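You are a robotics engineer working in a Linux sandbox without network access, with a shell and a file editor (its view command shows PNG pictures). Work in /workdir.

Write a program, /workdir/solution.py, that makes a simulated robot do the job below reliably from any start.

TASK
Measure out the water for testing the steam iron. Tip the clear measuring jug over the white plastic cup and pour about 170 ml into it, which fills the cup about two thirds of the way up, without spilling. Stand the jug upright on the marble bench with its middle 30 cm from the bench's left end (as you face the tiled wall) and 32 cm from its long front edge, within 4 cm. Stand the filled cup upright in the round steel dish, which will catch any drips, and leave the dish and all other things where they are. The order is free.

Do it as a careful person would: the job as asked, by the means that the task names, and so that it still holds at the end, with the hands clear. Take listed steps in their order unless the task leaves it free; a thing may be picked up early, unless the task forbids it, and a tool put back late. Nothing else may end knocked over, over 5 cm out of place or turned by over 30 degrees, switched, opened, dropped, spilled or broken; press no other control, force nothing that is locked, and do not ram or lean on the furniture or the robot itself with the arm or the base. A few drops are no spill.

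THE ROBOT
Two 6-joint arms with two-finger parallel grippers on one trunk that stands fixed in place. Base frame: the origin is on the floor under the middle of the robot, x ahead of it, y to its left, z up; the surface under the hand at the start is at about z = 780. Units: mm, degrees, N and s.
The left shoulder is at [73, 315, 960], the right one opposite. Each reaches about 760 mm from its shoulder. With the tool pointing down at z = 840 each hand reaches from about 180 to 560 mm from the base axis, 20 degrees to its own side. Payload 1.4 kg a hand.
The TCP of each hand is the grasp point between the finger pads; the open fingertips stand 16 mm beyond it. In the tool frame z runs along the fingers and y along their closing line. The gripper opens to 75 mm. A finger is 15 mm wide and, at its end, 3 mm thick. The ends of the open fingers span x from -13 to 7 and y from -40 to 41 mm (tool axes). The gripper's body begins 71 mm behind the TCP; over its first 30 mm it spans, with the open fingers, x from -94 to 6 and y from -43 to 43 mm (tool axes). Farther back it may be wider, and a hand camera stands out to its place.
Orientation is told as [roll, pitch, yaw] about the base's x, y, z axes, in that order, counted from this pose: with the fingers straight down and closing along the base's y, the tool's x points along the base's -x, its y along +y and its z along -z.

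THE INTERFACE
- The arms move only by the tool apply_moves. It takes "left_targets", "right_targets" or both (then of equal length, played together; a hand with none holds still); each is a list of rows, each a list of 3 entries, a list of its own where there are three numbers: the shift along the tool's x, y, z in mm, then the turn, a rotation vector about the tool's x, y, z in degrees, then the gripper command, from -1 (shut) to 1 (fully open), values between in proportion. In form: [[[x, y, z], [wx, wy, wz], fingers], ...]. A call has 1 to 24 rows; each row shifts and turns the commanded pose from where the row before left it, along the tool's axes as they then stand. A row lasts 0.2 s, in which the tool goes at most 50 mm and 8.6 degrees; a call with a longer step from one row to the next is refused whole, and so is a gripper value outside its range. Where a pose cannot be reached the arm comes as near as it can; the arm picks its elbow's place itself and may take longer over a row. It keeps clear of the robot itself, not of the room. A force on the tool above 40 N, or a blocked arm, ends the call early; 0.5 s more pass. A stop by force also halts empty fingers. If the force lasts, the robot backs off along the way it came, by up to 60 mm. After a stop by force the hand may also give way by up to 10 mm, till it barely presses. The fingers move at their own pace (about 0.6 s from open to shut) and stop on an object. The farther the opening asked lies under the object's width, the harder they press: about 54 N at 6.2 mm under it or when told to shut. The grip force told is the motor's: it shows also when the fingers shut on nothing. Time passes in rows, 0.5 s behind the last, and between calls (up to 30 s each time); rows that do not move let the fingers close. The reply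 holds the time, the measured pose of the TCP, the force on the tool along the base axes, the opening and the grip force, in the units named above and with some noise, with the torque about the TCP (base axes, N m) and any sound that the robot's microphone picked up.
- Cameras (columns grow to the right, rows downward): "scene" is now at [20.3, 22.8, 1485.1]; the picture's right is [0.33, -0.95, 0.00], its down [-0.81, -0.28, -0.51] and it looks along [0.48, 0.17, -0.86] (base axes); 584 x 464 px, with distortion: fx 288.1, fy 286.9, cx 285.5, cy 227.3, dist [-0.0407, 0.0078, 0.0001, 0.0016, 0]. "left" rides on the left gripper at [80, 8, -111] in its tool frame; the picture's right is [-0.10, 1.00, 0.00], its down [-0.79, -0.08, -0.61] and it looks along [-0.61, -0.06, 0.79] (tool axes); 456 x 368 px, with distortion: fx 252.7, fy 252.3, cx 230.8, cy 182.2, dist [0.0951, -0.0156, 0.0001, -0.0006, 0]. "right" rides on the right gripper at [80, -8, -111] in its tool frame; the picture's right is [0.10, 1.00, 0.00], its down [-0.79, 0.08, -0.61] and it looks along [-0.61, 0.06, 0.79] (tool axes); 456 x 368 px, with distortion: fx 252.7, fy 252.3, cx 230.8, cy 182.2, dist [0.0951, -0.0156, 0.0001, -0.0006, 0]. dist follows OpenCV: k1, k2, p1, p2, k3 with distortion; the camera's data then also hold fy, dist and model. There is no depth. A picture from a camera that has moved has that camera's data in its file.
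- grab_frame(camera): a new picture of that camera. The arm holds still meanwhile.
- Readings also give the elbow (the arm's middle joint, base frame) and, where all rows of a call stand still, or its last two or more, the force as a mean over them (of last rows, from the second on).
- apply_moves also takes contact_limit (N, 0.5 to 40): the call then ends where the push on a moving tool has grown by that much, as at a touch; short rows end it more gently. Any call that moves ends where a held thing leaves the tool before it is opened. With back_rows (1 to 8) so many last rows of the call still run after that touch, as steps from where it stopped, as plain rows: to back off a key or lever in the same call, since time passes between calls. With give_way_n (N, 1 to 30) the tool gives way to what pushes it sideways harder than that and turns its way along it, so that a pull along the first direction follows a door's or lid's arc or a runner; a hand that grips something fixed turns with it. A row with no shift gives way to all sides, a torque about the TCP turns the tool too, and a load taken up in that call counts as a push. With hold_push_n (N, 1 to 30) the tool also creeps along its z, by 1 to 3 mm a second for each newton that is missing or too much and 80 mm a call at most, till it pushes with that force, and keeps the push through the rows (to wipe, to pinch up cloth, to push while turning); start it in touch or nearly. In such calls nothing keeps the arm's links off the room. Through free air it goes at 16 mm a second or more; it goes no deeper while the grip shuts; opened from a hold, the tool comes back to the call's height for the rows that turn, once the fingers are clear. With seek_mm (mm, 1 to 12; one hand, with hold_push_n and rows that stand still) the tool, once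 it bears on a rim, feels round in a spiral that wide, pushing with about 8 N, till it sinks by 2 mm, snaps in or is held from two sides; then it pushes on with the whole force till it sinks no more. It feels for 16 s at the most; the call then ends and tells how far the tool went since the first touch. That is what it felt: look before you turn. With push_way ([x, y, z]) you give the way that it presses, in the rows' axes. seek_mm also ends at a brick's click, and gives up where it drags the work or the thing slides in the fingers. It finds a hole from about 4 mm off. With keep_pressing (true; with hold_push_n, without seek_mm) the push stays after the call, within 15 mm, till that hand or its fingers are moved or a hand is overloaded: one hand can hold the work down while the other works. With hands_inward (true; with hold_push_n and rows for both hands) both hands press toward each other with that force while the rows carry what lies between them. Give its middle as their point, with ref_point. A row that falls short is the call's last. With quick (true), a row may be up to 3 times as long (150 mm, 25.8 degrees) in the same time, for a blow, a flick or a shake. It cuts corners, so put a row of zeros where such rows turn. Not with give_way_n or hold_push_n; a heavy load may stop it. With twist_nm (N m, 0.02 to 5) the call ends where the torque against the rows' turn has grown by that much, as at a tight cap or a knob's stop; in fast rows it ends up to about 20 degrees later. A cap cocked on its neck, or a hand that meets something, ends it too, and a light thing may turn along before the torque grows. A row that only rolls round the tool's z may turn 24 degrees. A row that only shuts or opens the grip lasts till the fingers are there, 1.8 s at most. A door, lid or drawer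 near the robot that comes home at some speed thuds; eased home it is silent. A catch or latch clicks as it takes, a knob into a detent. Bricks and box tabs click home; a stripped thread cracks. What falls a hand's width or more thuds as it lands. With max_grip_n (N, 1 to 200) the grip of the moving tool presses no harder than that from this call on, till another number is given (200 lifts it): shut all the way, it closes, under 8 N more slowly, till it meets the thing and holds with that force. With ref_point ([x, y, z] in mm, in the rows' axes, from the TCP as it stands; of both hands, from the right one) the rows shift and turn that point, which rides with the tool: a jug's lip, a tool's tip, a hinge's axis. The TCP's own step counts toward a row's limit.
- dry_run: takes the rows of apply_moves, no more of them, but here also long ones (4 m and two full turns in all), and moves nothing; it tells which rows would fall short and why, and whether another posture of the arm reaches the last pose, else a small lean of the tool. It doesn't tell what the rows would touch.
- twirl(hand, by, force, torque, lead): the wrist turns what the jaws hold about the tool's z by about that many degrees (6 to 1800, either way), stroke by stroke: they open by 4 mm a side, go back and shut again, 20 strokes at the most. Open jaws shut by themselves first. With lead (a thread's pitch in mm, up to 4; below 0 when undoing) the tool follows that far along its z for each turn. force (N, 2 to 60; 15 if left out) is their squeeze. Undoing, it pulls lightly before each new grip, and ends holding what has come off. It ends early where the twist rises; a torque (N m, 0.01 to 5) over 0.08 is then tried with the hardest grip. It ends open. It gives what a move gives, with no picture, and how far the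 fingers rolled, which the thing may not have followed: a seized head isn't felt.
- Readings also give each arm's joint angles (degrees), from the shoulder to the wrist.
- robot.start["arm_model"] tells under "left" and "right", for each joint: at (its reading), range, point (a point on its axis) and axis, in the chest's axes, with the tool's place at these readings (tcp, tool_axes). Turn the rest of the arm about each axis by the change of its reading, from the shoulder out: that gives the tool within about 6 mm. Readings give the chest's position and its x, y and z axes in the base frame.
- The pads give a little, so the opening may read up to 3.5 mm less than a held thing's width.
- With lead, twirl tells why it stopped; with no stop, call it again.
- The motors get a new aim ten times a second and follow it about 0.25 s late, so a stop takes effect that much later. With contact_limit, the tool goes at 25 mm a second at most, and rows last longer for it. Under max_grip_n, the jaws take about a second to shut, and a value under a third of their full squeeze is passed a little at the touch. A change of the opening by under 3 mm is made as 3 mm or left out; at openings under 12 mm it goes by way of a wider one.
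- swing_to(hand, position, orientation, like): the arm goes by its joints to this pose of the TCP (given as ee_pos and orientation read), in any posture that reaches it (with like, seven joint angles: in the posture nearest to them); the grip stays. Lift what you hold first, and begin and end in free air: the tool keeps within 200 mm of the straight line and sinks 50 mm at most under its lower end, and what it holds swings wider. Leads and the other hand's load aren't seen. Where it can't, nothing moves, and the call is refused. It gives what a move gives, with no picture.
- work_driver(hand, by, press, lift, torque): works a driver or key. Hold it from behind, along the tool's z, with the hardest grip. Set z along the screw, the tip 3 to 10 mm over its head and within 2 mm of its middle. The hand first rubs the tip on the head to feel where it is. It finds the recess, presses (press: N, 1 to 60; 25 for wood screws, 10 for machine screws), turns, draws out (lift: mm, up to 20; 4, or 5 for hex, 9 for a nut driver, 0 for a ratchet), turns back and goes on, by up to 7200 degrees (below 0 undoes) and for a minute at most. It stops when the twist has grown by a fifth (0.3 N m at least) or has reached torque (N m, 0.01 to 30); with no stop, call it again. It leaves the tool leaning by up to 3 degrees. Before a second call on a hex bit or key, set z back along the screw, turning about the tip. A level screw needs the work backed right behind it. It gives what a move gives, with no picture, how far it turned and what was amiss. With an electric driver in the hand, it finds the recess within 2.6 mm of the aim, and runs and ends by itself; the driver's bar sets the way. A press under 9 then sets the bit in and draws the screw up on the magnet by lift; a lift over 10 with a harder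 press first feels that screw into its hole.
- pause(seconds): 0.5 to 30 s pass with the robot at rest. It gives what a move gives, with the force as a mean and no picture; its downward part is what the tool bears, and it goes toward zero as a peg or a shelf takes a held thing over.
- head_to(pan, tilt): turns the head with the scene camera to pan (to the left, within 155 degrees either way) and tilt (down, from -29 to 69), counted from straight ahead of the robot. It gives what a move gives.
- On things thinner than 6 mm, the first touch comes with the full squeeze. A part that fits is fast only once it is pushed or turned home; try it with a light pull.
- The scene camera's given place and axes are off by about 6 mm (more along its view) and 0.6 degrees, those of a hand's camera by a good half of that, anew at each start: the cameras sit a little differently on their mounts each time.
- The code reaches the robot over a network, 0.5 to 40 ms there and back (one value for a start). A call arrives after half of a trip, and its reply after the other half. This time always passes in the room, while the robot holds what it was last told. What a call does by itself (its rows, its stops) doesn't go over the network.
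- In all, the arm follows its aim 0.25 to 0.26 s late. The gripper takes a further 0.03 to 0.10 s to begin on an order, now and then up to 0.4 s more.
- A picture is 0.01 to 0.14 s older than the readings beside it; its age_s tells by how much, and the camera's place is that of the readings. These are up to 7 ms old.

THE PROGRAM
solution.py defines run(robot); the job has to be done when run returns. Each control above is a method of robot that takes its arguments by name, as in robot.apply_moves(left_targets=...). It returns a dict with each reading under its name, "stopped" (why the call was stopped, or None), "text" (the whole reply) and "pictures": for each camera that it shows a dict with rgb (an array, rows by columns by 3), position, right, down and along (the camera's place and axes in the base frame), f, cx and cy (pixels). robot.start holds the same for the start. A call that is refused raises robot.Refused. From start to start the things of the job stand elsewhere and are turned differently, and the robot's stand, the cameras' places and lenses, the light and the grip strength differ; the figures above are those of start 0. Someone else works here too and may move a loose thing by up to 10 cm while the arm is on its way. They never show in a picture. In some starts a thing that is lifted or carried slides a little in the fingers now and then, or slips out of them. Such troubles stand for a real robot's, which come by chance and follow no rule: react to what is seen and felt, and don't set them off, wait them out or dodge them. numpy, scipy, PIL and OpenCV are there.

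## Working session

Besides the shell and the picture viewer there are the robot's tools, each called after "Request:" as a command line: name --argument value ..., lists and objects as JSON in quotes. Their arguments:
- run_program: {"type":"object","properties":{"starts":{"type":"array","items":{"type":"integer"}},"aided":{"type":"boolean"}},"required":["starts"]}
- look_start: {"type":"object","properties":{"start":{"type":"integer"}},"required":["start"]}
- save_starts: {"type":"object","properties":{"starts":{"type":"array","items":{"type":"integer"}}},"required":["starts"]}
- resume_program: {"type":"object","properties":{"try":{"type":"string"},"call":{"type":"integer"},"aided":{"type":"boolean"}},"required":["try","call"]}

Start 0 reads:
clock: 0.0
left_ee_pos: [261.9, 589.4, 888.0]
left_orientation: [0.7, 0.0, 0.2]
left_contact_force: [0.4, 0.0, -0.5]
left_torque: [0.0, -0.01, -0.01]
left_width: 75.1
left_gripper_force: 0.1
left_joint angles: [-49.4, 25.9, 0.0, 93.9, 59.7, 90.5, -49.3]
left_elbow: [148.1, 402.8, 1198.0]
right_ee_pos: [397.0, -301.4, 884.4]
right_orientation: [-0.3, -0.1, 0.2]
right_contact_force: [0.2, 0.6, 0.6]
right_torque: [-0.04, 0.01, -0.01]
right_width: 75.1
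right_gripper_force: 0.0
right_joint angles: [-0.1, 26.7, 0.0, 93.4, 59.8, 90.3, -0.3]
right_elbow: [199.0, -300.0, 1196.0]
chest position: [0.0, -0.1, 959.8]
chest axes: [[1.0, 0.0, 0.0], [0.0, 1.0, 0.0], [0.0, 0.0, 1.0]]
head pan, tilt: [19.0, 59.5]
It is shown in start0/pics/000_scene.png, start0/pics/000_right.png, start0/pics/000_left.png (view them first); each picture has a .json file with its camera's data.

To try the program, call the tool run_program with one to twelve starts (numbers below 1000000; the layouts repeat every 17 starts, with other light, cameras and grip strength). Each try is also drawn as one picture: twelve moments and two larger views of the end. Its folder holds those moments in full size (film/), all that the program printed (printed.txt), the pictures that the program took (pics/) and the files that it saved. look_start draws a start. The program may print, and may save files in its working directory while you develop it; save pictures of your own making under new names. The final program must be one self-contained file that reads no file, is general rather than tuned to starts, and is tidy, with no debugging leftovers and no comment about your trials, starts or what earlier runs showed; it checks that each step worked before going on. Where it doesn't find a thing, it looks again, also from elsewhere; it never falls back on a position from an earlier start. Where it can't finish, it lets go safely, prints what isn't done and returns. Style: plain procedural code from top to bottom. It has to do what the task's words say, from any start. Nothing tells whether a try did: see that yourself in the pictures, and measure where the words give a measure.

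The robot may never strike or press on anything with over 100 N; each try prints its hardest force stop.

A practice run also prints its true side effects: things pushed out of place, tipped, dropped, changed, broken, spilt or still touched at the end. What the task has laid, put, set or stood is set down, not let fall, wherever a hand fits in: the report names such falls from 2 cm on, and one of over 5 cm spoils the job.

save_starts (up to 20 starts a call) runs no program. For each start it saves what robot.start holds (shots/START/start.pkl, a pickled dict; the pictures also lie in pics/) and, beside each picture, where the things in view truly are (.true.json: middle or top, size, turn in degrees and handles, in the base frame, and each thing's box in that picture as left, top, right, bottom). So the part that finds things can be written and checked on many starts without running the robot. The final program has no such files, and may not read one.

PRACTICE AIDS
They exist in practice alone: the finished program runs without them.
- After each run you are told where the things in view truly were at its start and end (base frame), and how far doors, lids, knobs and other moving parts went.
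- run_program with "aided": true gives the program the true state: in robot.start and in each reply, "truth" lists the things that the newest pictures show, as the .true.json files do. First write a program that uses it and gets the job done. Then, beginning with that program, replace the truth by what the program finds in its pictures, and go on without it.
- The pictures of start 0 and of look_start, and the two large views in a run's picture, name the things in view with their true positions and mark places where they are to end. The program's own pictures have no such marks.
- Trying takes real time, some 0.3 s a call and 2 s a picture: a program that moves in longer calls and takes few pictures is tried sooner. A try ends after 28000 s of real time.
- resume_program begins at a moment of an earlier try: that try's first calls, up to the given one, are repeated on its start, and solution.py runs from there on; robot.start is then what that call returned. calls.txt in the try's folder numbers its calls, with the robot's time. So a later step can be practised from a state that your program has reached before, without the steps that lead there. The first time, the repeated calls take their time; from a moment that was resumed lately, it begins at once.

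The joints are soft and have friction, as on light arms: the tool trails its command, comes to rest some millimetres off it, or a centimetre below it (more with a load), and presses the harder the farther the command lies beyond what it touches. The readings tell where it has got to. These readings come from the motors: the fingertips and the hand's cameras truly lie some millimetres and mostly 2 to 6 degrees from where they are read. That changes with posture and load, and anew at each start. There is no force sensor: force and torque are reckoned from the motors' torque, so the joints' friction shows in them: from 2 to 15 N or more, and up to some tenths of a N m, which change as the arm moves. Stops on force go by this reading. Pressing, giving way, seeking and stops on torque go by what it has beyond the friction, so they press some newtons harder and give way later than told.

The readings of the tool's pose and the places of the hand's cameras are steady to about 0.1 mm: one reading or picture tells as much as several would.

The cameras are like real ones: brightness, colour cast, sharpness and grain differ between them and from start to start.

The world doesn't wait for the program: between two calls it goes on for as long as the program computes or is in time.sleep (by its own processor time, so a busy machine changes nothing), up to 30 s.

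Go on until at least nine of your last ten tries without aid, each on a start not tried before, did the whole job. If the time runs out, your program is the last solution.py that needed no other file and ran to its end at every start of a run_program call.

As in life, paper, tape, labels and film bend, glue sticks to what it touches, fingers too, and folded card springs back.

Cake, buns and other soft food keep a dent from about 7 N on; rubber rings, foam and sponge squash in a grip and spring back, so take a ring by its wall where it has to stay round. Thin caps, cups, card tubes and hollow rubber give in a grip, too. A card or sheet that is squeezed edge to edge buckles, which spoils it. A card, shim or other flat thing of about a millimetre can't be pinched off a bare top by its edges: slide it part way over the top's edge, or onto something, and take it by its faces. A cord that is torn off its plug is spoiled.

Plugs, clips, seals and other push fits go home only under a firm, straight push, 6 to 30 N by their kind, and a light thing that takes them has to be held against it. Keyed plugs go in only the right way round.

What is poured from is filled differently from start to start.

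```bash
cd /workdir; ls -laR . | head -50; cat start0/pics/*.json; nproc; free -g; python3 -V; pip list 2>/dev/null
```

```text
.:
total 16
drwxr-xr-x  4 agent agent 4096 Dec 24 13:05 .
drwxr-xr-x 22 root  root  4096 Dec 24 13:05 ..
drwxr-xr-x  2 agent agent 4096 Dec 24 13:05 pics
drwxr-xr-x  3 agent agent 4096 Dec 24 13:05 start0

./pics:
total 8
drwxr-xr-x 2 agent agent 4096 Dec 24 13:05 .
drwxr-xr-x 4 agent agent 4096 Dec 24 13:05 ..

./start0:
total 12
drwxr-xr-x 3 agent agent 4096 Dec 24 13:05 .
drwxr-xr-x 4 agent agent 4096 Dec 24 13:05 ..
drwxr-xr-x 2 agent agent 4096 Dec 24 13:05 pics

./start0/pics:
total 816
drwxr-xr-x 2 agent agent   4096 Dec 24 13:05 .
drwxr-xr-x 3 agent agent   4096 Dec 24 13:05 ..
-rw-r--r-- 1 agent agent    274 Jan  1  1970 000_left.json
-rw-r--r-- 1 agent agent 207506 Jan  1  1970 000_left.png
-rw-r--r-- 1 agent agent    275 Jan  1  1970 000_right.json
-rw-r--r-- 1 agent agent 176275 Jan  1  1970 000_right.png
-rw-r--r-- 1 agent agent    272 Jan  1  1970 000_scene.json
-rw-r--r-- 1 agent agent 424551 Jan  1  1970 000_scene.png
{"position": [182.0, 595.7, 998.8], "right": [0.0936, 0.9955, 0.0127], "down": [0.7871, -0.0818, 0.6114], "along": [0.6097, -0.0472, -0.7913], "f": 252.7, "cx": 230.8, "cy": 182.2, "fy": 252.3, "dist": [0.0951, -0.0156, 0.0001, -0.0006, 0], "model": "radial", "age_s": 0.03}{"position": [316.1, -310.1, 996.0], "right": [-0.1015, 0.9948, -0.0054], "down": [0.7858, 0.0836, 0.6129], "along": [0.6101, 0.058, -0.7901], "f": 252.7, "cx": 230.8, "cy": 182.2, "fy": 252.3, "dist": [0.0951, -0.0156, 0.0001, -0.0006, 0], "model": "radial", "age_s": 0.019}{"position": [20.3, 22.8, 1485.1], "right": [0.3259, -0.9454, 0.0], "down": [-0.8146, -0.2808, -0.5075], "along": [0.4798, 0.1654, -0.8616], "f": 288.1, "cx": 285.5, "cy": 227.3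, "fy": 286.9, "dist": [-0.0407, 0.0078, 0.0001, 0.0016, 0], "model": "radial", "age_s": 0.019}2
               total        used        free      shared  buff/cache   available
Mem:               3           0           3           0           0           3
Swap:              0           0           0
Python 3.13.15
```

View /workdir/start0/pics/000_scene.png

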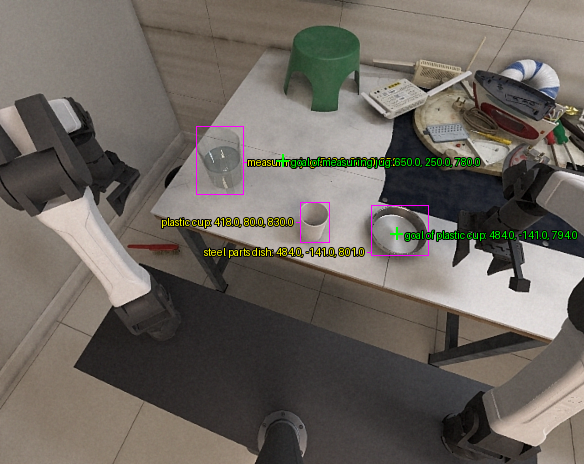

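View /workdir/start0/pics/000_right.png

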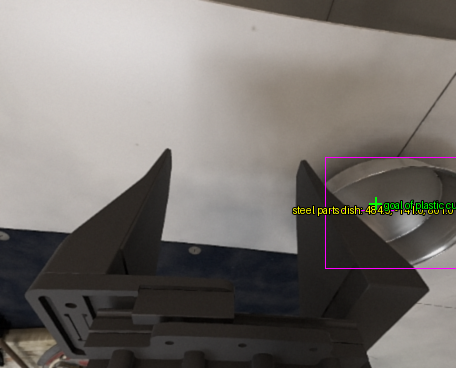

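View /workdir/start0/pics/000_left.png

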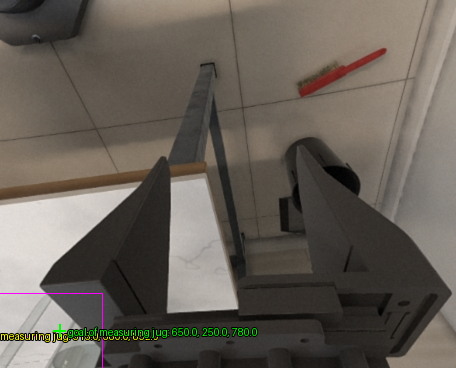

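Request:
save_starts --starts '[0,1,2,3,4,5,6,7,8,9,10,11,12,13,14,15,16]'

```text
shots/0: start.pkl, pics/000_scene.true.json, pics/000_right.true.json, pics/000_left.true.json
shots/1: start.pkl, pics/000_scene.true.json, pics/000_right.true.json, pics/000_left.true.json
shots/2: start.pkl, pics/000_scene.true.json, pics/000_right.true.json, pics/000_left.true.json
shots/3: start.pkl, pics/000_scene.true.json, pics/000_right.true.json, pics/000_left.true.json
shots/4: start.pkl, pics/000_scene.true.json, pics/000_right.true.json, pics/000_left.true.json
shots/5: start.pkl, pics/000_scene.true.json, pics/000_right.true.json, pics/000_left.true.json
shots/6: start.pkl, pics/000_scene.true.json, pics/000_right.true.json, pics/000_left.true.json
shots/7: start.pkl, pics/000_scene.true.json, pics/000_right.true.json, pics/000_left.true.json
shots/8: start.pkl, pics/000_scene.true.json, pics/000_right.true.json, pics/000_left.true.json
shots/9: start.pkl, pics/000_scene.true.json, pics/000_right.true.json, pics/000_left.true.json
shots/10: start.pkl, pics/000_scene.true.json, pics/000_right.true.json, pics/000_left.true.json
shots/11: start.pkl, pics/000_scene.true.json, pics/000_right.true.json, pics/000_left.true.json
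shots/12: start.pkl, pics/000_scene.true.json, pics/000_right.true.json, pics/000_left.true.json
shots/13: start.pkl, pics/000_scene.true.json, pics/000_right.true.json, pics/000_left.true.json
shots/14: start.pkl, pics/000_scene.true.json, pics/000_right.true.json, pics/000_left.true.json
shots/15: start.pkl, pics/000_scene.true.json, pics/000_right.true.json, pics/000_left.true.json
shots/16: start.pkl, pics/000_scene.true.json, pics/000_right.true.json, pics/000_left.true.json
```

```bash
cd /workdir; ls -R shots/0; cat shots/0/pics/000_scene.true.json; echo; python3 -c "
import pickle,numpy as np
d=pickle.load(open('shots/0/start.pkl','rb'))
for k,v in d.items():
    if k=='pictures':
        for c,p in v.items(): print(c,{a:(b if a!='rgb' else b.shape) for a,b in p.items()})
    else: print(k,':',v)
"; python3 -c "import cv2,scipy,numpy;print(cv2.__version__,scipy.__version__,numpy.__version__)"; python3 -c "import matplotlib" ; python3 -c "import torch"; python3 -c "import sklearn"; which gcc g++
```

```text
shots/0:
pics
start.pkl

shots/0/pics:
000_left.json
000_left.png
000_left.true.json
000_right.json
000_right.png
000_right.true.json
000_scene.json
000_scene.png
000_scene.true.json
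{"time_s": 0.0, "things": [{"name": "measuring jug", "centre": [513.0, 380.0, 852.0], "size": [173.0, 120.0, 145.0], "yaw": -144.0, "tilt": 0, "foot_top_z": [780.0, 925.0], "handles": [[448.0, 333.0, 860.0]], "box": [196, 126, 243, 194]}, {"name": "plastic cup", "centre": [418.0, 80.0, 830.0], "size": [74.0, 72.0, 100.0], "yaw": -14.0, "tilt": 0, "foot_top_z": [780.0, 880.0], "box": [300, 202, 329, 242]}, {"name": "marble bench top", "top": [760.0, 160.0, 780.0], "size": [340.0, 300.0], "yaw": -90.0}, {"name": "screw dish", "top": [484.0, -141.0, 794.0], "size": [94.0, 94.0], "yaw": 176.0}, {"name": "steel parts dish", "centre": [484.0, -141.0, 801.0], "size": [150.0, 146.0, 42.0], "yaw": 176.0, "tilt": 0, "foot_top_z": [780.0, 822.0], "box": [371, 205, 428, 255]}]}
stopped : None
text : clock: 0.0
left_ee_pos: [261.9, 589.4, 888.0]
left_orientation: [0.7, 0.0, 0.2]
left_contact_force: [0.4, 0.0, -0.5]
left_torque: [0.0, -0.01, -0.01]
left_width: 75.1
left_gripper_force: 0.1
left_joint angles: [-49.4, 25.9, 0.0, 93.9, 59.7, 90.5, -49.3]
left_elbow: [148.1, 402.8, 1198.0]
right_ee_pos: [397.0, -301.4, 884.4]
right_orientation: [-0.3, -0.1, 0.2]
right_contact_force: [0.2, 0.6, 0.6]
right_torque: [-0.04, 0.01, -0.01]
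right_width: 75.1
right_gripper_force: 0.0
right_joint angles: [-0.1, 26.7, 0.0, 93.4, 59.8, 90.3, -0.3]
right_elbow: [199.0, -300.0, 1196.0]
chest position: [0.0, -0.1, 959.8]
chest axes: [[1.0, 0.0, 0.0], [0.0, 1.0, 0.0], [0.0, 0.0, 1.0]]
head pan, tilt: [19.0, 59.5]
clock : 0.0
left_ee_pos : [261.9, 589.4, 888.0]
left_orientation : [0.7, 0.0, 0.2]
left_contact_force : [0.4, 0.0, -0.5]
left_torque : [0.0, -0.01, -0.01]
left_width : 75.1
left_gripper_force : 0.1
left_joint angles : [-49.4, 25.9, 0.0, 93.9, 59.7, 90.5, -49.3]
left_elbow : [148.1, 402.8, 1198.0]
right_ee_pos : [397.0, -301.4, 884.4]
right_orientation : [-0.3, -0.1, 0.2]
right_contact_force : [0.2, 0.6, 0.6]
right_torque : [-0.04, 0.01, -0.01]
right_width : 75.1
right_gripper_force : 0.0
right_joint angles : [-0.1, 26.7, 0.0, 93.4, 59.8, 90.3, -0.3]
right_elbow : [199.0, -300.0, 1196.0]
chest position : [0.0, -0.1, 959.8]
chest axes : [[1.0, 0.0, 0.0], [0.0, 1.0, 0.0], [0.0, 0.0, 1.0]]
head pan, tilt : [19.0, 59.5]
scene {'position': array([  20.3,   22.8, 1485.1]), 'right': array([ 0.3259, -0.9454,  0.    ]), 'down': array([-0.8146, -0.2808, -0.5075]), 'along': array([ 0.4798,  0.1654, -0.8616]), 'f': 288.1, 'cx': 285.5, 'cy': 227.3, 'fy': 286.9, 'dist': array([-0.0407,  0.0078,  0.0001,  0.0016,  0.    ]), 'model': 'radial', 'age_s': 0.019, 'rgb': (464, 584, 3)}
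right {'position': array([ 316.1, -310.1,  996. ]), 'right': array([-0.1015,  0.9948, -0.0054]), 'down': array([0.7858, 0.0836, 0.6129]), 'along': array([ 0.6101,  0.058 , -0.7901]), 'f': 252.7, 'cx': 230.8, 'cy': 182.2, 'fy': 252.3, 'dist': array([ 0.0951, -0.0156,  0.0001, -0.0006,  0.    ]), 'model': 'radial', 'age_s': 0.019, 'rgb': (368, 456, 3)}
left {'position': array([182. , 595.7, 998.8]), 'right': array([0.0936, 0.9955, 0.0127]), 'down': array([ 0.7871, -0.0818,  0.6114]), 'along': array([ 0.6097, -0.0472, -0.7913]), 'f': 252.7, 'cx': 230.8, 'cy': 182.2, 'fy': 252.3, 'dist': array([ 0.0951, -0.0156,  0.0001, -0.0006,  0.    ]), 'model': 'radial', 'age_s': 0.03, 'rgb': (368, 456, 3)}
arm_model : {'left': {'at': [-49.43, 25.87, 0.0, 93.86, 59.72, 90.51, -49.26], 'range': [[-148.0, 173.0], [-88.0, 118.0], [0.0, 0.0], [2.0, 175.0], [-88.0, 88.0], [2.0, 178.0], [-118.0, 118.0]], 'point': [[60.0, 300.0, -40.9], [73.0, 315.2, 0.0], [73.0, 315.2, 0.0], [147.9, 402.7, 237.5], [305.7, 586.9, 168.1], [331.8, 617.4, 94.5], [306.1, 587.9, 58.8]], 'axis': [[0.0, 0.0, -1.0], [-0.7596, 0.6504, 0.0], [0.0, 0.0, 0.0], [-0.7596, 0.6504, 0.0], [-0.7596, 0.6504, 0.0], [0.6503, 0.7596, 0.0096], [0.0005, -0.013, 0.9999]], 'slides': [False, False, False, False, False, False, False], 'tcp': [262.0, 589.5, -72.1], 'tool_axes': [[-1.0, -0.003, 0.0005], [-0.003, 0.9999, 0.013], [-0.0005, 0.013, -0.9999]]}, 'right': {'at': [-0.07, 26.72, 0.0, 93.4, 59.82, 90.28, -0.27], 'range': [[-148.0, 173.0], [-88.0, 118.0], [0.0, 0.0], [2.0, 175.0], [-88.0, 88.0], [2.0, 178.0], [-118.0, 118.0]], 'point': [[60.0, -300.0, -40.9], [80.0, -300.0, 0.0], [80.0, -300.0, 0.0], [198.7, -300.2, 235.8], [440.7, -300.5, 164.7], [480.3, -300.5, 90.7], [440.8, -300.7, 55.4]], 'axis': [[0.0, 0.0, 1.0], [0.0013, 1.0,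 0.0], [0.0, 0.0, 0.0], [0.0013, 1.0, 0.0], [0.0013, 1.0, 0.0], [-1.0, 0.0013, -0.0009], [0.0009, -0.005, -1.0]], 'slides': [False, False, False, False, False, False, False], 'tcp': [397.0, -301.5, -75.6], 'tool_axes': [[-1.0, -0.0034, -0.0009], [-0.0034, 1.0, -0.005], [0.0009, -0.005, -1.0]]}}
4.12.0 1.16.1 2.3.5Traceback (most recent call last):
  File "<string>", line 1, in <module>
    import matplotlib
ModuleNotFoundError: No module named 'matplotlib'
Traceback (most recent call last):
  File "<string>", line 1, in <module>
    import torch
ModuleNotFoundError: No module named 'torch'
Traceback (most recent call last):
  File "<string>", line 1, in <module>
    import sklearn
ModuleNotFoundError: No module named 'sklearn'
which: no gcc in (/usr/local/sbin:/usr/local/bin:/usr/sbin:/usr/bin:/sbin:/bin)
which: no g++ in (/usr/local/sbin:/usr/local/bin:/usr/sbin:/usr/bin:/sbin:/bin)
```

```bash
cd /workdir; python3 -c "
import pickle,json,numpy as np,cv2
ims=[]
for s in range(17):
    d=pickle.load(open(f'shots/{s}/start.pkl','rb'))
    t=json.load(open(f'shots/{s}/pics/000_scene.true.json'))
    print('==',s,d['left_ee_pos'],d['right_ee_pos'],d['head pan, tilt'],d['chest position'], d['pictures']['scene']['f'])
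    for th in t['things']:
        print('   ',{k:v for k,v in th.items() if k not in('box','tilt')})
    ims.append(d['pictures']['scene']['rgb'][:,:,::-1])
for k in range(3):
    g=ims[k*6:k*6+6]
    while len(g)<6: g.append(g[0]*0)
    cv2.imwrite(f'/tmp/m{k}.png',np.vstack([np.hstack(g[:3]),np.hstack(g[3:])]))
"
```

```text
== 0 [261.9, 589.4, 888.0] [397.0, -301.4, 884.4] [19.0, 59.5] [0.0, -0.1, 959.8] 288.1
    {'name': 'measuring jug', 'centre': [513.0, 380.0, 852.0], 'size': [173.0, 120.0, 145.0], 'yaw': -144.0, 'foot_top_z': [780.0, 925.0], 'handles': [[448.0, 333.0, 860.0]]}
    {'name': 'plastic cup', 'centre': [418.0, 80.0, 830.0], 'size': [74.0, 72.0, 100.0], 'yaw': -14.0, 'foot_top_z': [780.0, 880.0]}
    {'name': 'marble bench top', 'top': [760.0, 160.0, 780.0], 'size': [340.0, 300.0], 'yaw': -90.0}
    {'name': 'screw dish', 'top': [484.0, -141.0, 794.0], 'size': [94.0, 94.0], 'yaw': 176.0}
    {'name': 'steel parts dish', 'centre': [484.0, -141.0, 801.0], 'size': [150.0, 146.0, 42.0], 'yaw': 176.0, 'foot_top_z': [780.0, 822.0]}
== 1 [397.2, 302.6, 885.3] [398.0, -300.1, 884.5] [0.4, 55.9] [0.0, -0.1, 960.0] 294.1
    {'name': 'measuring jug', 'centre': [568.0, 210.0, 852.0], 'size': [173.0, 120.0, 145.0], 'yaw': -138.0, 'foot_top_z': [780.0, 925.0], 'handles': [[508.0, 157.0, 860.0]]}
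    {'name': 'plastic cup', 'centre': [414.0, 42.0, 830.0], 'size': [74.0, 72.0, 100.0], 'yaw': 167.0, 'foot_top_z': [780.0, 880.0]}
    {'name': 'marble bench top', 'top': [810.0, 110.0, 780.0], 'size': [340.0, 300.0], 'yaw': -90.0}
    {'name': 'screw dish', 'top': [514.0, -225.0, 794.0], 'size': [94.0, 94.0], 'yaw': -90.0}
    {'name': 'steel parts dish', 'centre': [514.0, -225.0, 801.0], 'size': [150.0, 146.0, 42.0], 'yaw': -90.0, 'foot_top_z': [780.0, 822.0]}
== 2 [305.4, 299.6, 884.7] [397.0, -299.3, 884.3] [11.3, 54.3] [-0.2, 0.0, 960.1] 307.6
    {'name': 'measuring jug', 'centre': [471.0, 197.0, 852.0], 'size': [173.0, 120.0, 145.0], 'yaw': 102.0, 'foot_top_z': [780.0, 925.0], 'handles': [[454.0, 275.0, 860.0]]}
    {'name': 'plastic cup', 'centre': [566.0, -99.0, 830.0], 'size': [74.0, 72.0, 100.0], 'yaw': 93.0, 'foot_top_z': [780.0, 880.0]}
    {'name': 'marble bench top', 'top': [778.0, 226.0, 780.0], 'size': [340.0, 300.0], 'yaw': -45.0}
    {'name': 'screw dish', 'top': [762.0, -167.0, 794.0], 'size': [94.0, 94.0], 'yaw': -18.0}
    {'name': 'steel parts dish', 'centre': [762.0, -167.0, 801.0], 'size': [150.0, 146.0, 42.0], 'yaw': -18.0, 'foot_top_z': [780.0, 822.0]}
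== 3 [265.3, 587.2, 887.2] [395.6, -300.7, 884.3] [25.7, 47.9] [0.1, 0.0, 960.2] 278.6
    {'name': 'measuring jug', 'centre': [465.0, 337.0, 852.0], 'size': [173.0, 120.0, 145.0], 'yaw': -130.0, 'foot_top_z': [780.0, 925.0], 'handles': [[413.0, 275.0, 860.0]]}
    {'name': 'plastic cup', 'centre': [479.0, 64.0, 830.0], 'size': [74.0, 72.0, 100.0], 'yaw': 81.0, 'foot_top_z': [780.0, 880.0]}
    {'name': 'marble bench top', 'top': [710.0, 160.0, 780.0], 'size': [340.0, 300.0], 'yaw': -90.0}
    {'name': 'screw dish', 'top': [439.0, -106.0, 794.0], 'size': [94.0, 94.0], 'yaw': 5.0}
    {'name': 'steel parts dish', 'centre': [439.0, -106.0, 801.0], 'size': [150.0, 146.0, 42.0], 'yaw': 5.0, 'foot_top_z': [780.0, 822.0]}
    {'name': 'iron heel cover', 'centre': [842.0, -393.0, 813.0], 'size': [15.0, 120.0, 126.0], 'yaw': -112.0, 'foot_top_z': [806.0, 821.0]}
== 4 [288.1, 574.2, 889.6] [396.5, -302.8, 884.5] [12.4, 55.8] [0.0, 0.1, 959.9] 283.3
    {'name': 'measuring jug', 'centre': [542.0, 297.0, 852.0], 'size': [173.0, 120.0, 145.0], 'yaw': -71.0, 'foot_top_z': [780.0, 925.0], 'handles': [[568.0, 221.0, 860.0]]}
    {'name': 'plastic cup', 'centre': [526.0, 62.0, 830.0], 'size': [74.0, 72.0, 100.0], 'yaw': -68.0, 'foot_top_z': [780.0, 880.0]}
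    {'name': 'marble bench top', 'top': [710.0, 160.0, 780.0], 'size': [340.0, 300.0], 'yaw': -90.0}
    {'name': 'screw dish', 'top': [412.0, -232.0, 794.0], 'size': [94.0, 94.0], 'yaw': -121.0}
    {'name': 'steel parts dish', 'centre': [412.0, -232.0, 801.0], 'size': [150.0, 146.0, 42.0], 'yaw': -121.0, 'foot_top_z': [780.0, 822.0]}
    {'name': 'iron heel cover', 'centre': [842.0, -393.0, 813.0], 'size': [15.0, 120.0, 126.0], 'yaw': -112.0, 'foot_top_z': [806.0, 821.0]}
== 5 [290.9, 569.4, 887.6] [397.6, -302.8, 884.4] [8.8, 61.0] [0.1, -0.2, 959.9] 321.3
    {'name': 'measuring jug', 'centre': [535.0, 290.0, 852.0], 'size': [173.0, 120.0, 145.0], 'yaw': -82.0, 'foot_top_z': [780.0, 925.0], 'handles': [[546.0, 210.0, 860.0]]}
    {'name': 'plastic cup', 'centre': [482.0, 39.0, 830.0], 'size': [74.0, 72.0, 100.0], 'yaw': 11.0, 'foot_top_z': [780.0, 880.0]}
    {'name': 'marble bench top', 'top': [710.0, 110.0, 780.0], 'size': [340.0, 300.0], 'yaw': -90.0}
    {'name': 'screw dish', 'top': [393.0, -173.0, 794.0], 'size': [94.0, 94.0], 'yaw': -89.0}
    {'name': 'steel parts dish', 'centre': [393.0, -173.0, 801.0], 'size': [150.0, 146.0, 42.0], 'yaw': -89.0, 'foot_top_z': [780.0, 822.0]}
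== 6 [307.9, 300.4, 885.2] [397.3, -301.8, 884.5] [1.7, 54.6] [-0.1, -0.0, 960.1] 302.7
    {'name': 'measuring jug', 'centre': [473.0, 254.0, 852.0], 'size': [173.0, 120.0, 145.0], 'yaw': 49.0, 'foot_top_z': [780.0, 925.0], 'handles': [[526.0, 314.0, 860.0]]}
    {'name': 'plastic cup', 'centre': [383.0, -127.0, 830.0], 'size': [74.0, 72.0, 100.0], 'yaw': -160.0, 'foot_top_z': [780.0, 880.0]}
    {'name': 'marble bench top', 'top': [710.0, 10.0, 780.0], 'size': [340.0, 300.0], 'yaw': -90.0}
    {'name': 'screw dish', 'top': [412.0, -332.0, 794.0], 'size': [94.0, 94.0], 'yaw': -83.0}
    {'name': 'steel parts dish', 'centre': [412.0, -332.0, 801.0], 'size': [150.0, 146.0, 42.0], 'yaw': -83.0, 'foot_top_z': [780.0, 822.0]}
== 7 [307.3, 300.4, 884.8] [396.0, -302.3, 884.3] [-1.9, 45.5] [0.0, 0.1, 960.1] 305.8
    {'name': 'measuring jug', 'centre': [514.0, 200.0, 852.0], 'size': [173.0, 120.0, 145.0], 'yaw': -80.0, 'foot_top_z': [780.0, 925.0], 'handles': [[528.0, 120.0, 860.0]]}
    {'name': 'plastic cup', 'centre': [469.0, 2.0, 830.0], 'size': [74.0, 72.0, 100.0], 'yaw': 72.0, 'foot_top_z': [780.0, 880.0]}
    {'name': 'marble bench top', 'top': [710.0, 110.0, 780.0], 'size': [340.0, 300.0], 'yaw': -90.0}
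    {'name': 'screw dish', 'top': [442.0, -240.0, 794.0], 'size': [94.0, 94.0], 'yaw': 147.0}
    {'name': 'steel parts dish', 'centre': [442.0, -240.0, 801.0], 'size': [150.0, 146.0, 42.0], 'yaw': 147.0, 'foot_top_z': [780.0, 822.0]}
== 8 [398.5, 303.4, 885.7] [397.7, -303.0, 884.6] [5.5, 54.2] [0.1, -0.1, 959.9] 248.8
    {'name': 'measuring jug', 'centre': [527.0, 253.0, 852.0], 'size': [173.0, 120.0, 145.0], 'yaw': 99.0, 'foot_top_z': [780.0, 925.0], 'handles': [[515.0, 333.0, 860.0]]}
    {'name': 'plastic cup', 'centre': [451.0, -69.0, 830.0], 'size': [74.0, 72.0, 100.0], 'yaw': -98.0, 'foot_top_z': [780.0, 880.0]}
    {'name': 'marble bench top', 'top': [810.0, 10.0, 780.0], 'size': [340.0, 300.0], 'yaw': -90.0}
    {'name': 'screw dish', 'top': [444.0, -238.0, 794.0], 'size': [94.0, 94.0], 'yaw': -10.0}
    {'name': 'steel parts dish', 'centre': [444.0, -238.0, 801.0], 'size': [150.0, 146.0, 42.0], 'yaw': -10.0, 'foot_top_z': [780.0, 822.0]}
== 9 [397.7, 302.9, 885.5] [398.9, -302.3, 884.3] [-5.6, 58.0] [0.2, 0.0, 959.9] 272.9
    {'name': 'measuring jug', 'centre': [574.0, 79.0, 852.0], 'size': [173.0, 120.0, 145.0], 'yaw': 118.0, 'foot_top_z': [780.0, 925.0], 'handles': [[537.0, 151.0, 860.0]]}
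    {'name': 'plastic cup', 'centre': [578.0, -133.0, 830.0], 'size': [74.0, 72.0, 100.0], 'yaw': -106.0, 'foot_top_z': [780.0, 880.0]}
    {'name': 'marble bench top', 'top': [778.0, 226.0, 780.0], 'size': [340.0, 300.0], 'yaw': -45.0}
    {'name': 'screw dish', 'top': [744.0, -231.0, 794.0], 'size': [94.0, 94.0], 'yaw': -96.0}
    {'name': 'steel parts dish', 'centre': [744.0, -231.0, 801.0], 'size': [150.0, 146.0, 42.0], 'yaw': -96.0, 'foot_top_z': [780.0, 822.0]}
== 10 [305.6, 298.8, 886.6] [399.1, -300.2, 886.1] [15.6, 51.5] [-0.0, -0.2, 959.8] 247.2
    {'name': 'measuring jug', 'centre': [453.0, 272.0, 852.0], 'size': [173.0, 120.0, 145.0], 'yaw': -94.0, 'foot_top_z': [780.0, 925.0], 'handles': [[448.0, 192.0, 860.0]]}
    {'name': 'plastic cup', 'centre': [415.0, 98.0, 830.0], 'size': [74.0, 72.0, 100.0], 'yaw': 126.0, 'foot_top_z': [780.0, 880.0]}
    {'name': 'marble bench top', 'top': [660.0, 160.0, 780.0], 'size': [340.0, 300.0], 'yaw': -90.0}
    {'name': 'screw dish', 'top': [364.0, -211.0, 794.0], 'size': [94.0, 94.0], 'yaw': 2.0}
    {'name': 'steel parts dish', 'centre': [364.0, -211.0, 801.0], 'size': [150.0, 146.0, 42.0], 'yaw': 2.0, 'foot_top_z': [780.0, 822.0]}
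    {'name': 'iron heel cover', 'centre': [792.0, -393.0, 813.0], 'size': [15.0, 120.0, 126.0], 'yaw': -112.0, 'foot_top_z': [806.0, 821.0]}
    {'name': 'iron soleplate', 'centre': [763.0, -485.0, 815.0], 'size': [207.0, 106.0, 18.0], 'yaw': 147.0, 'foot_top_z': [806.0, 824.0]}
    {'name': 'bit case lid', 'centre': [829.0, -250.0, 819.0], 'handles': [[793.0, -268.0, 819.0]], 'moves': 'turns', 'axis': [-0.46, 0.89, 0.0], 'pivot': [865.0, -232.0, 818.0], 'now': -0.0, 'shut_open': [0.0, 165.0]}
    {'name': 'screwdriver bit case', 'centre': [826.0, -242.0, 810.0], 'size': [146.0, 76.0, 8.0], 'yaw': -63.0, 'foot_top_z': [806.0, 814.0]}
== 11 [398.1, 298.5, 884.9] [394.7, -300.0, 884.1] [-3.9, 56.7] [-0.0, -0.1, 959.8] 245.5
    {'name': 'measuring jug', 'centre': [422.0, 161.0, 852.0], 'size': [173.0, 120.0, 145.0], 'yaw': -162.0, 'foot_top_z': [780.0, 925.0], 'handles': [[346.0, 136.0, 860.0]]}
    {'name': 'plastic cup', 'centre': [415.0, -47.0, 830.0], 'size': [74.0, 72.0, 100.0], 'yaw': 115.0, 'foot_top_z': [780.0, 880.0]}
    {'name': 'marble bench top', 'top': [760.0, 60.0, 780.0], 'size': [340.0, 300.0], 'yaw': -90.0}
    {'name': 'screw dish', 'top': [509.0, -297.0, 794.0], 'size': [94.0, 94.0], 'yaw': -166.0}
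    {'name': 'steel parts dish', 'centre': [509.0, -297.0, 801.0], 'size': [150.0, 146.0, 42.0], 'yaw': -166.0, 'foot_top_z': [780.0, 822.0]}
== 12 [264.0, 590.4, 881.1] [396.9, -299.6, 884.6] [28.6, 64.7] [-0.2, 0.0, 959.9] 248.1
    {'name': 'measuring jug', 'centre': [512.0, 399.0, 852.0], 'size': [173.0, 120.0, 145.0], 'yaw': 133.0, 'foot_top_z': [780.0, 925.0], 'handles': [[457.0, 457.0, 860.0]]}
    {'name': 'plastic cup', 'centre': [427.0, 83.0, 830.0], 'size': [74.0, 72.0, 100.0], 'yaw': 139.0, 'foot_top_z': [780.0, 880.0]}
    {'name': 'marble bench top', 'top': [760.0, 160.0, 780.0], 'size': [340.0, 300.0], 'yaw': -90.0}
    {'name': 'screw dish', 'top': [434.0, -165.0, 794.0], 'size': [94.0, 94.0], 'yaw': -87.0}
    {'name': 'steel parts dish', 'centre': [434.0, -165.0, 801.0], 'size': [150.0, 146.0, 42.0], 'yaw': -87.0, 'foot_top_z': [780.0, 822.0]}
== 13 [398.3, 302.0, 886.1] [399.0, -302.5, 884.7] [52.3, 60.1] [0.1, -0.1, 960.0] 328.4
    {'name': 'measuring jug', 'centre': [127.0, 587.0, 852.0], 'size': [173.0, 120.0, 145.0], 'yaw': 131.0, 'foot_top_z': [780.0, 925.0], 'handles': [[74.0, 648.0, 860.0]]}
    {'name': 'plastic cup', 'centre': [277.0, 202.0, 830.0], 'size': [74.0, 72.0, 100.0], 'yaw': -39.0, 'foot_top_z': [780.0, 880.0]}
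    {'name': 'screw dish', 'top': [456.0, 149.0, 794.0], 'size': [94.0, 94.0], 'yaw': -81.0}
    {'name': 'steel parts dish', 'centre': [456.0, 149.0, 801.0], 'size': [150.0, 146.0, 42.0], 'yaw': -81.0, 'foot_top_z': [780.0, 822.0]}
== 14 [306.2, 302.0, 885.0] [397.3, -299.1, 884.6] [6.8, 60.9] [0.0, 0.2, 960.2] 323.9
    {'name': 'measuring jug', 'centre': [532.0, 253.0, 852.0], 'size': [173.0, 120.0, 145.0], 'yaw': 37.0, 'foot_top_z': [780.0, 925.0], 'handles': [[596.0, 301.0, 860.0]]}
    {'name': 'plastic cup', 'centre': [430.0, 71.0, 830.0], 'size': [74.0, 72.0, 100.0], 'yaw': -112.0, 'foot_top_z': [780.0, 880.0]}
    {'name': 'marble bench top', 'top': [760.0, 160.0, 780.0], 'size': [340.0, 300.0], 'yaw': -90.0}
    {'name': 'screw dish', 'top': [406.0, -160.0, 794.0], 'size': [94.0, 94.0], 'yaw': 63.0}
    {'name': 'steel parts dish', 'centre': [406.0, -160.0, 801.0], 'size': [150.0, 146.0, 42.0], 'yaw': 63.0, 'foot_top_z': [780.0, 822.0]}
== 15 [304.8, 557.2, 886.9] [396.7, -303.4, 884.3] [6.5, 53.6] [-0.1, 0.1, 960.0] 255.2
    {'name': 'measuring jug', 'centre': [428.0, 267.0, 852.0], 'size': [173.0, 120.0, 145.0], 'yaw': 118.0, 'foot_top_z': [780.0, 925.0], 'handles': [[391.0, 339.0, 860.0]]}
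    {'name': 'plastic cup', 'centre': [473.0, -24.0, 830.0], 'size': [74.0, 72.0, 100.0], 'yaw': 48.0, 'foot_top_z': [780.0, 880.0]}
    {'name': 'marble bench top', 'top': [710.0, 160.0, 780.0], 'size': [340.0, 300.0], 'yaw': -90.0}
    {'name': 'screw dish', 'top': [430.0, -216.0, 794.0], 'size': [94.0, 94.0], 'yaw': -20.0}
    {'name': 'steel parts dish', 'centre': [430.0, -216.0, 801.0], 'size': [150.0, 146.0, 42.0], 'yaw': -20.0, 'foot_top_z': [780.0, 822.0]}
    {'name': 'iron heel cover', 'centre': [842.0, -393.0, 813.0], 'size': [15.0, 120.0, 126.0], 'yaw': -112.0, 'foot_top_z': [806.0, 821.0]}
== 16 [394.0, 297.6, 891.6] [397.8, -300.3, 885.5] [16.6, 58.0] [0.1, -0.1, 960.0] 239.2
    {'name': 'measuring jug', 'centre': [600.0, 232.0, 852.0], 'size': [173.0, 120.0, 145.0], 'yaw': -157.0, 'foot_top_z': [780.0, 925.0], 'handles': [[525.0, 201.0, 860.0]]}
    {'name': 'plastic cup', 'centre': [582.0, 80.0, 830.0], 'size': [74.0, 72.0, 100.0], 'yaw': 141.0, 'foot_top_z': [780.0, 880.0]}
    {'name': 'marble bench top', 'top': [760.0, 160.0, 780.0], 'size': [340.0, 300.0], 'yaw': -90.0}
    {'name': 'screw dish', 'top': [465.0, -233.0, 794.0], 'size': [94.0, 94.0], 'yaw': -99.0}
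    {'name': 'steel parts dish', 'centre': [465.0, -233.0, 801.0], 'size': [150.0, 146.0, 42.0], 'yaw': -99.0, 'foot_top_z': [780.0, 822.0]}
```

View /tmp/m0.png

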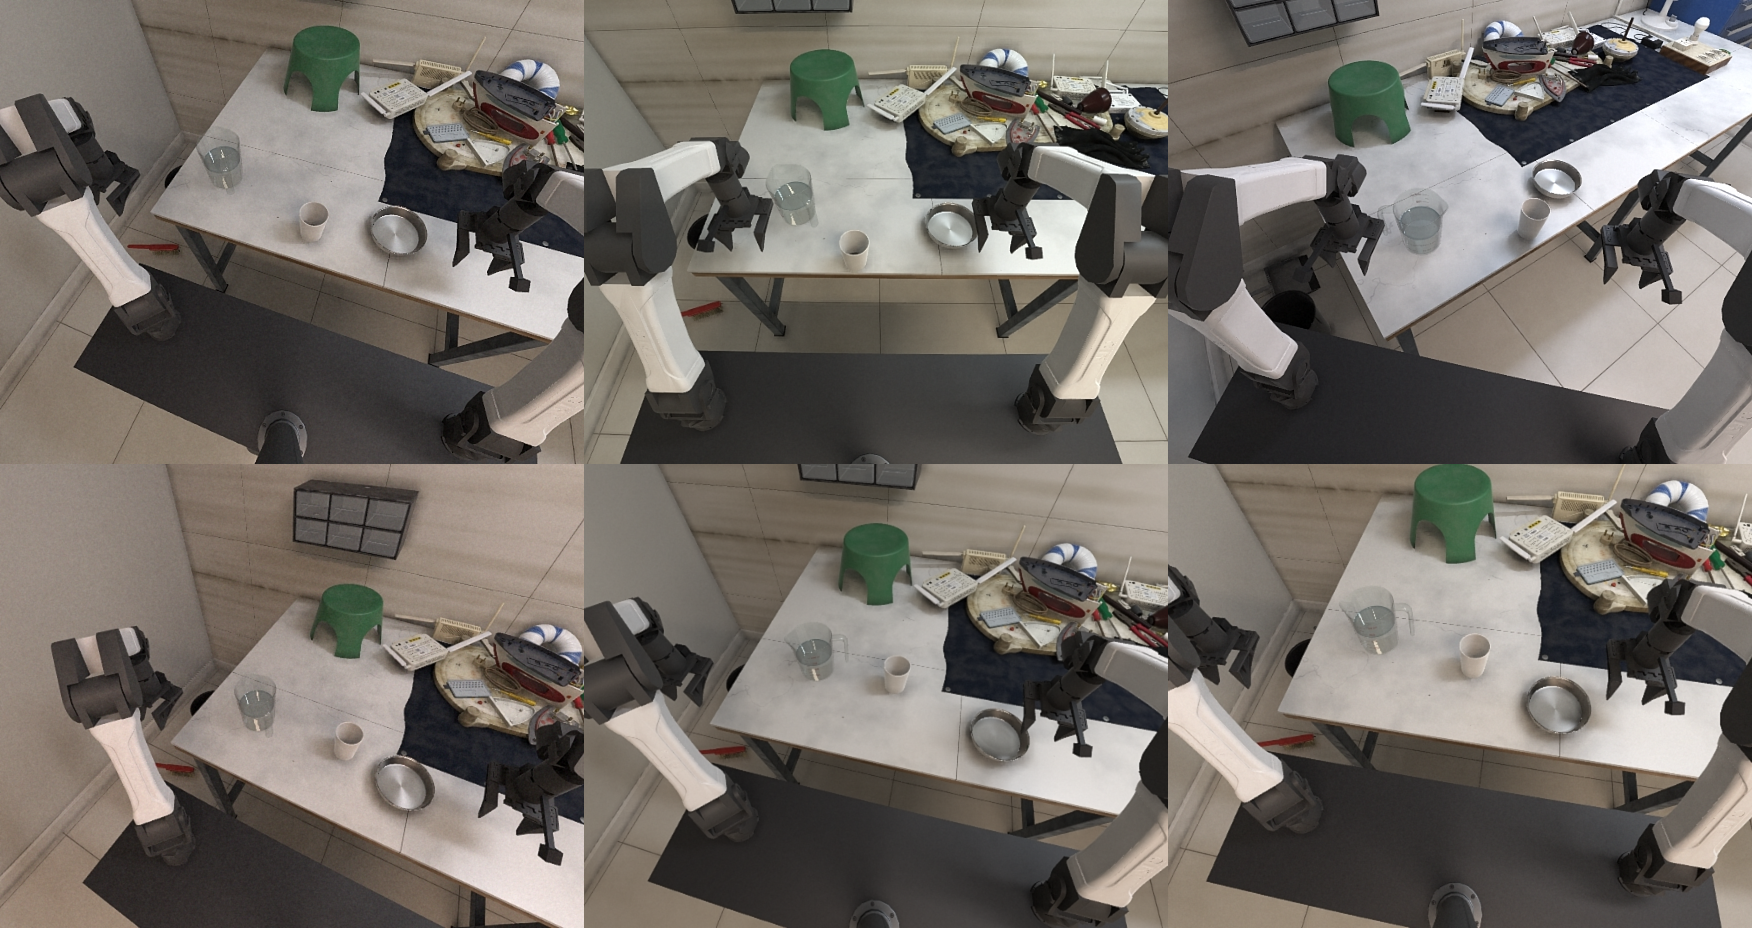

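View /tmp/m1.png

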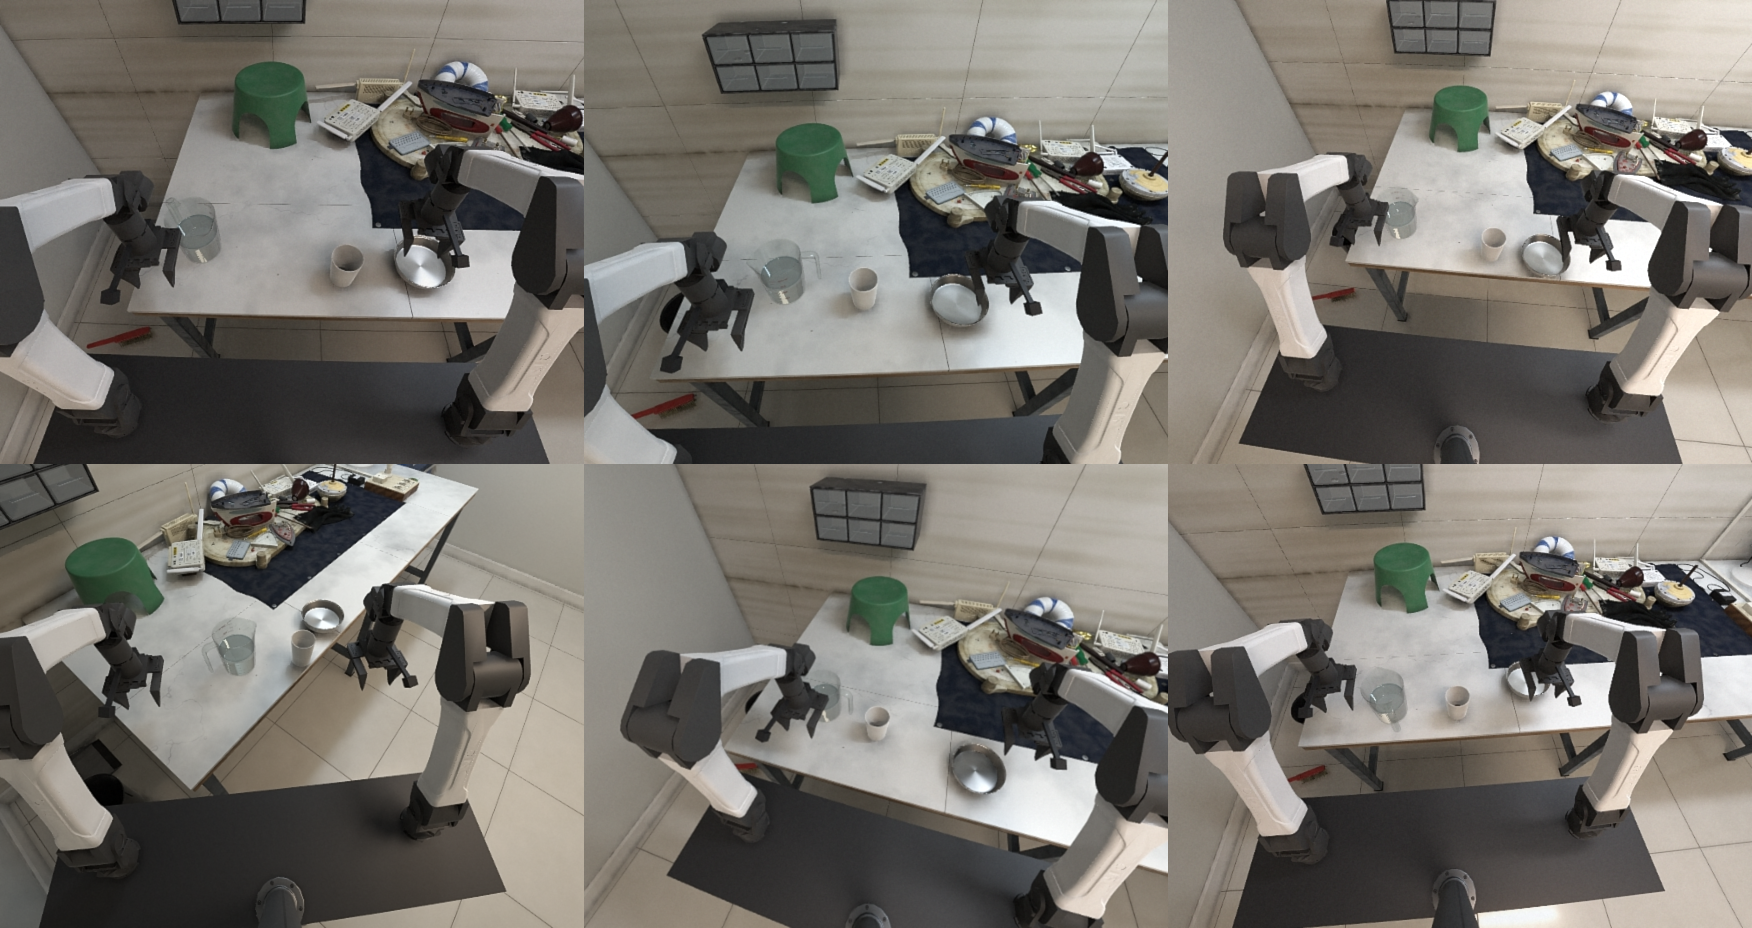

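View /tmp/m2.png

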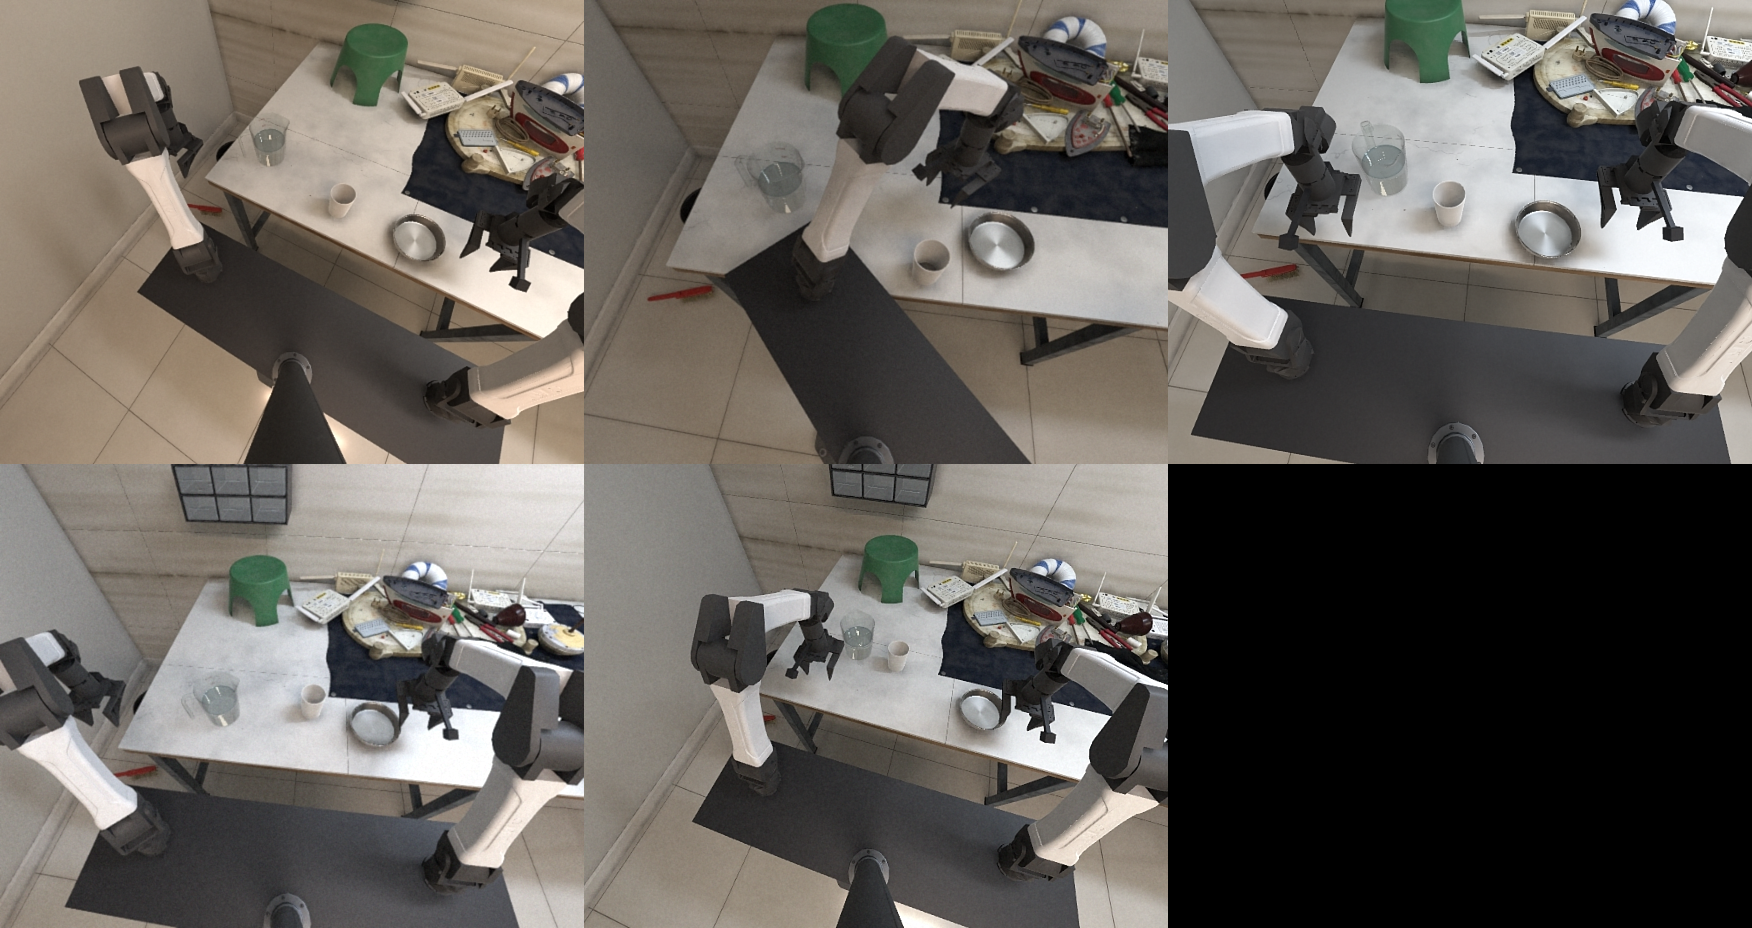

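```bash
cd /workdir; python3 -c "
import pickle,json,numpy as np,cv2
ims=[]
for s in range(17):
    d=pickle.load(open(f'shots/{s}/start.pkl','rb'))
    t=json.load(open(f'shots/{s}/pics/000_scene.true.json'))
    b=t['things'][0]['box']
    cx,cy=(b[0]+b[2])//2,(b[1]+b[3])//2
    im=d['pictures']['scene']['rgb'][cy-50:cy+50,cx-50:cx+50,::-1]
    im=cv2.resize(im,(300,300),interpolation=cv2.INTER_CUBIC)
    cv2.putText(im,str(s),(5,20),0,0.7,(0,0,255),2)
    ims.append(im)
ims.append(im*0)
cv2.imwrite('/tmp/m.png',np.vstack([np.hstack(ims[i*6:i*6+6]) for i in range(3)]))
"
```

```text
(no output)
```

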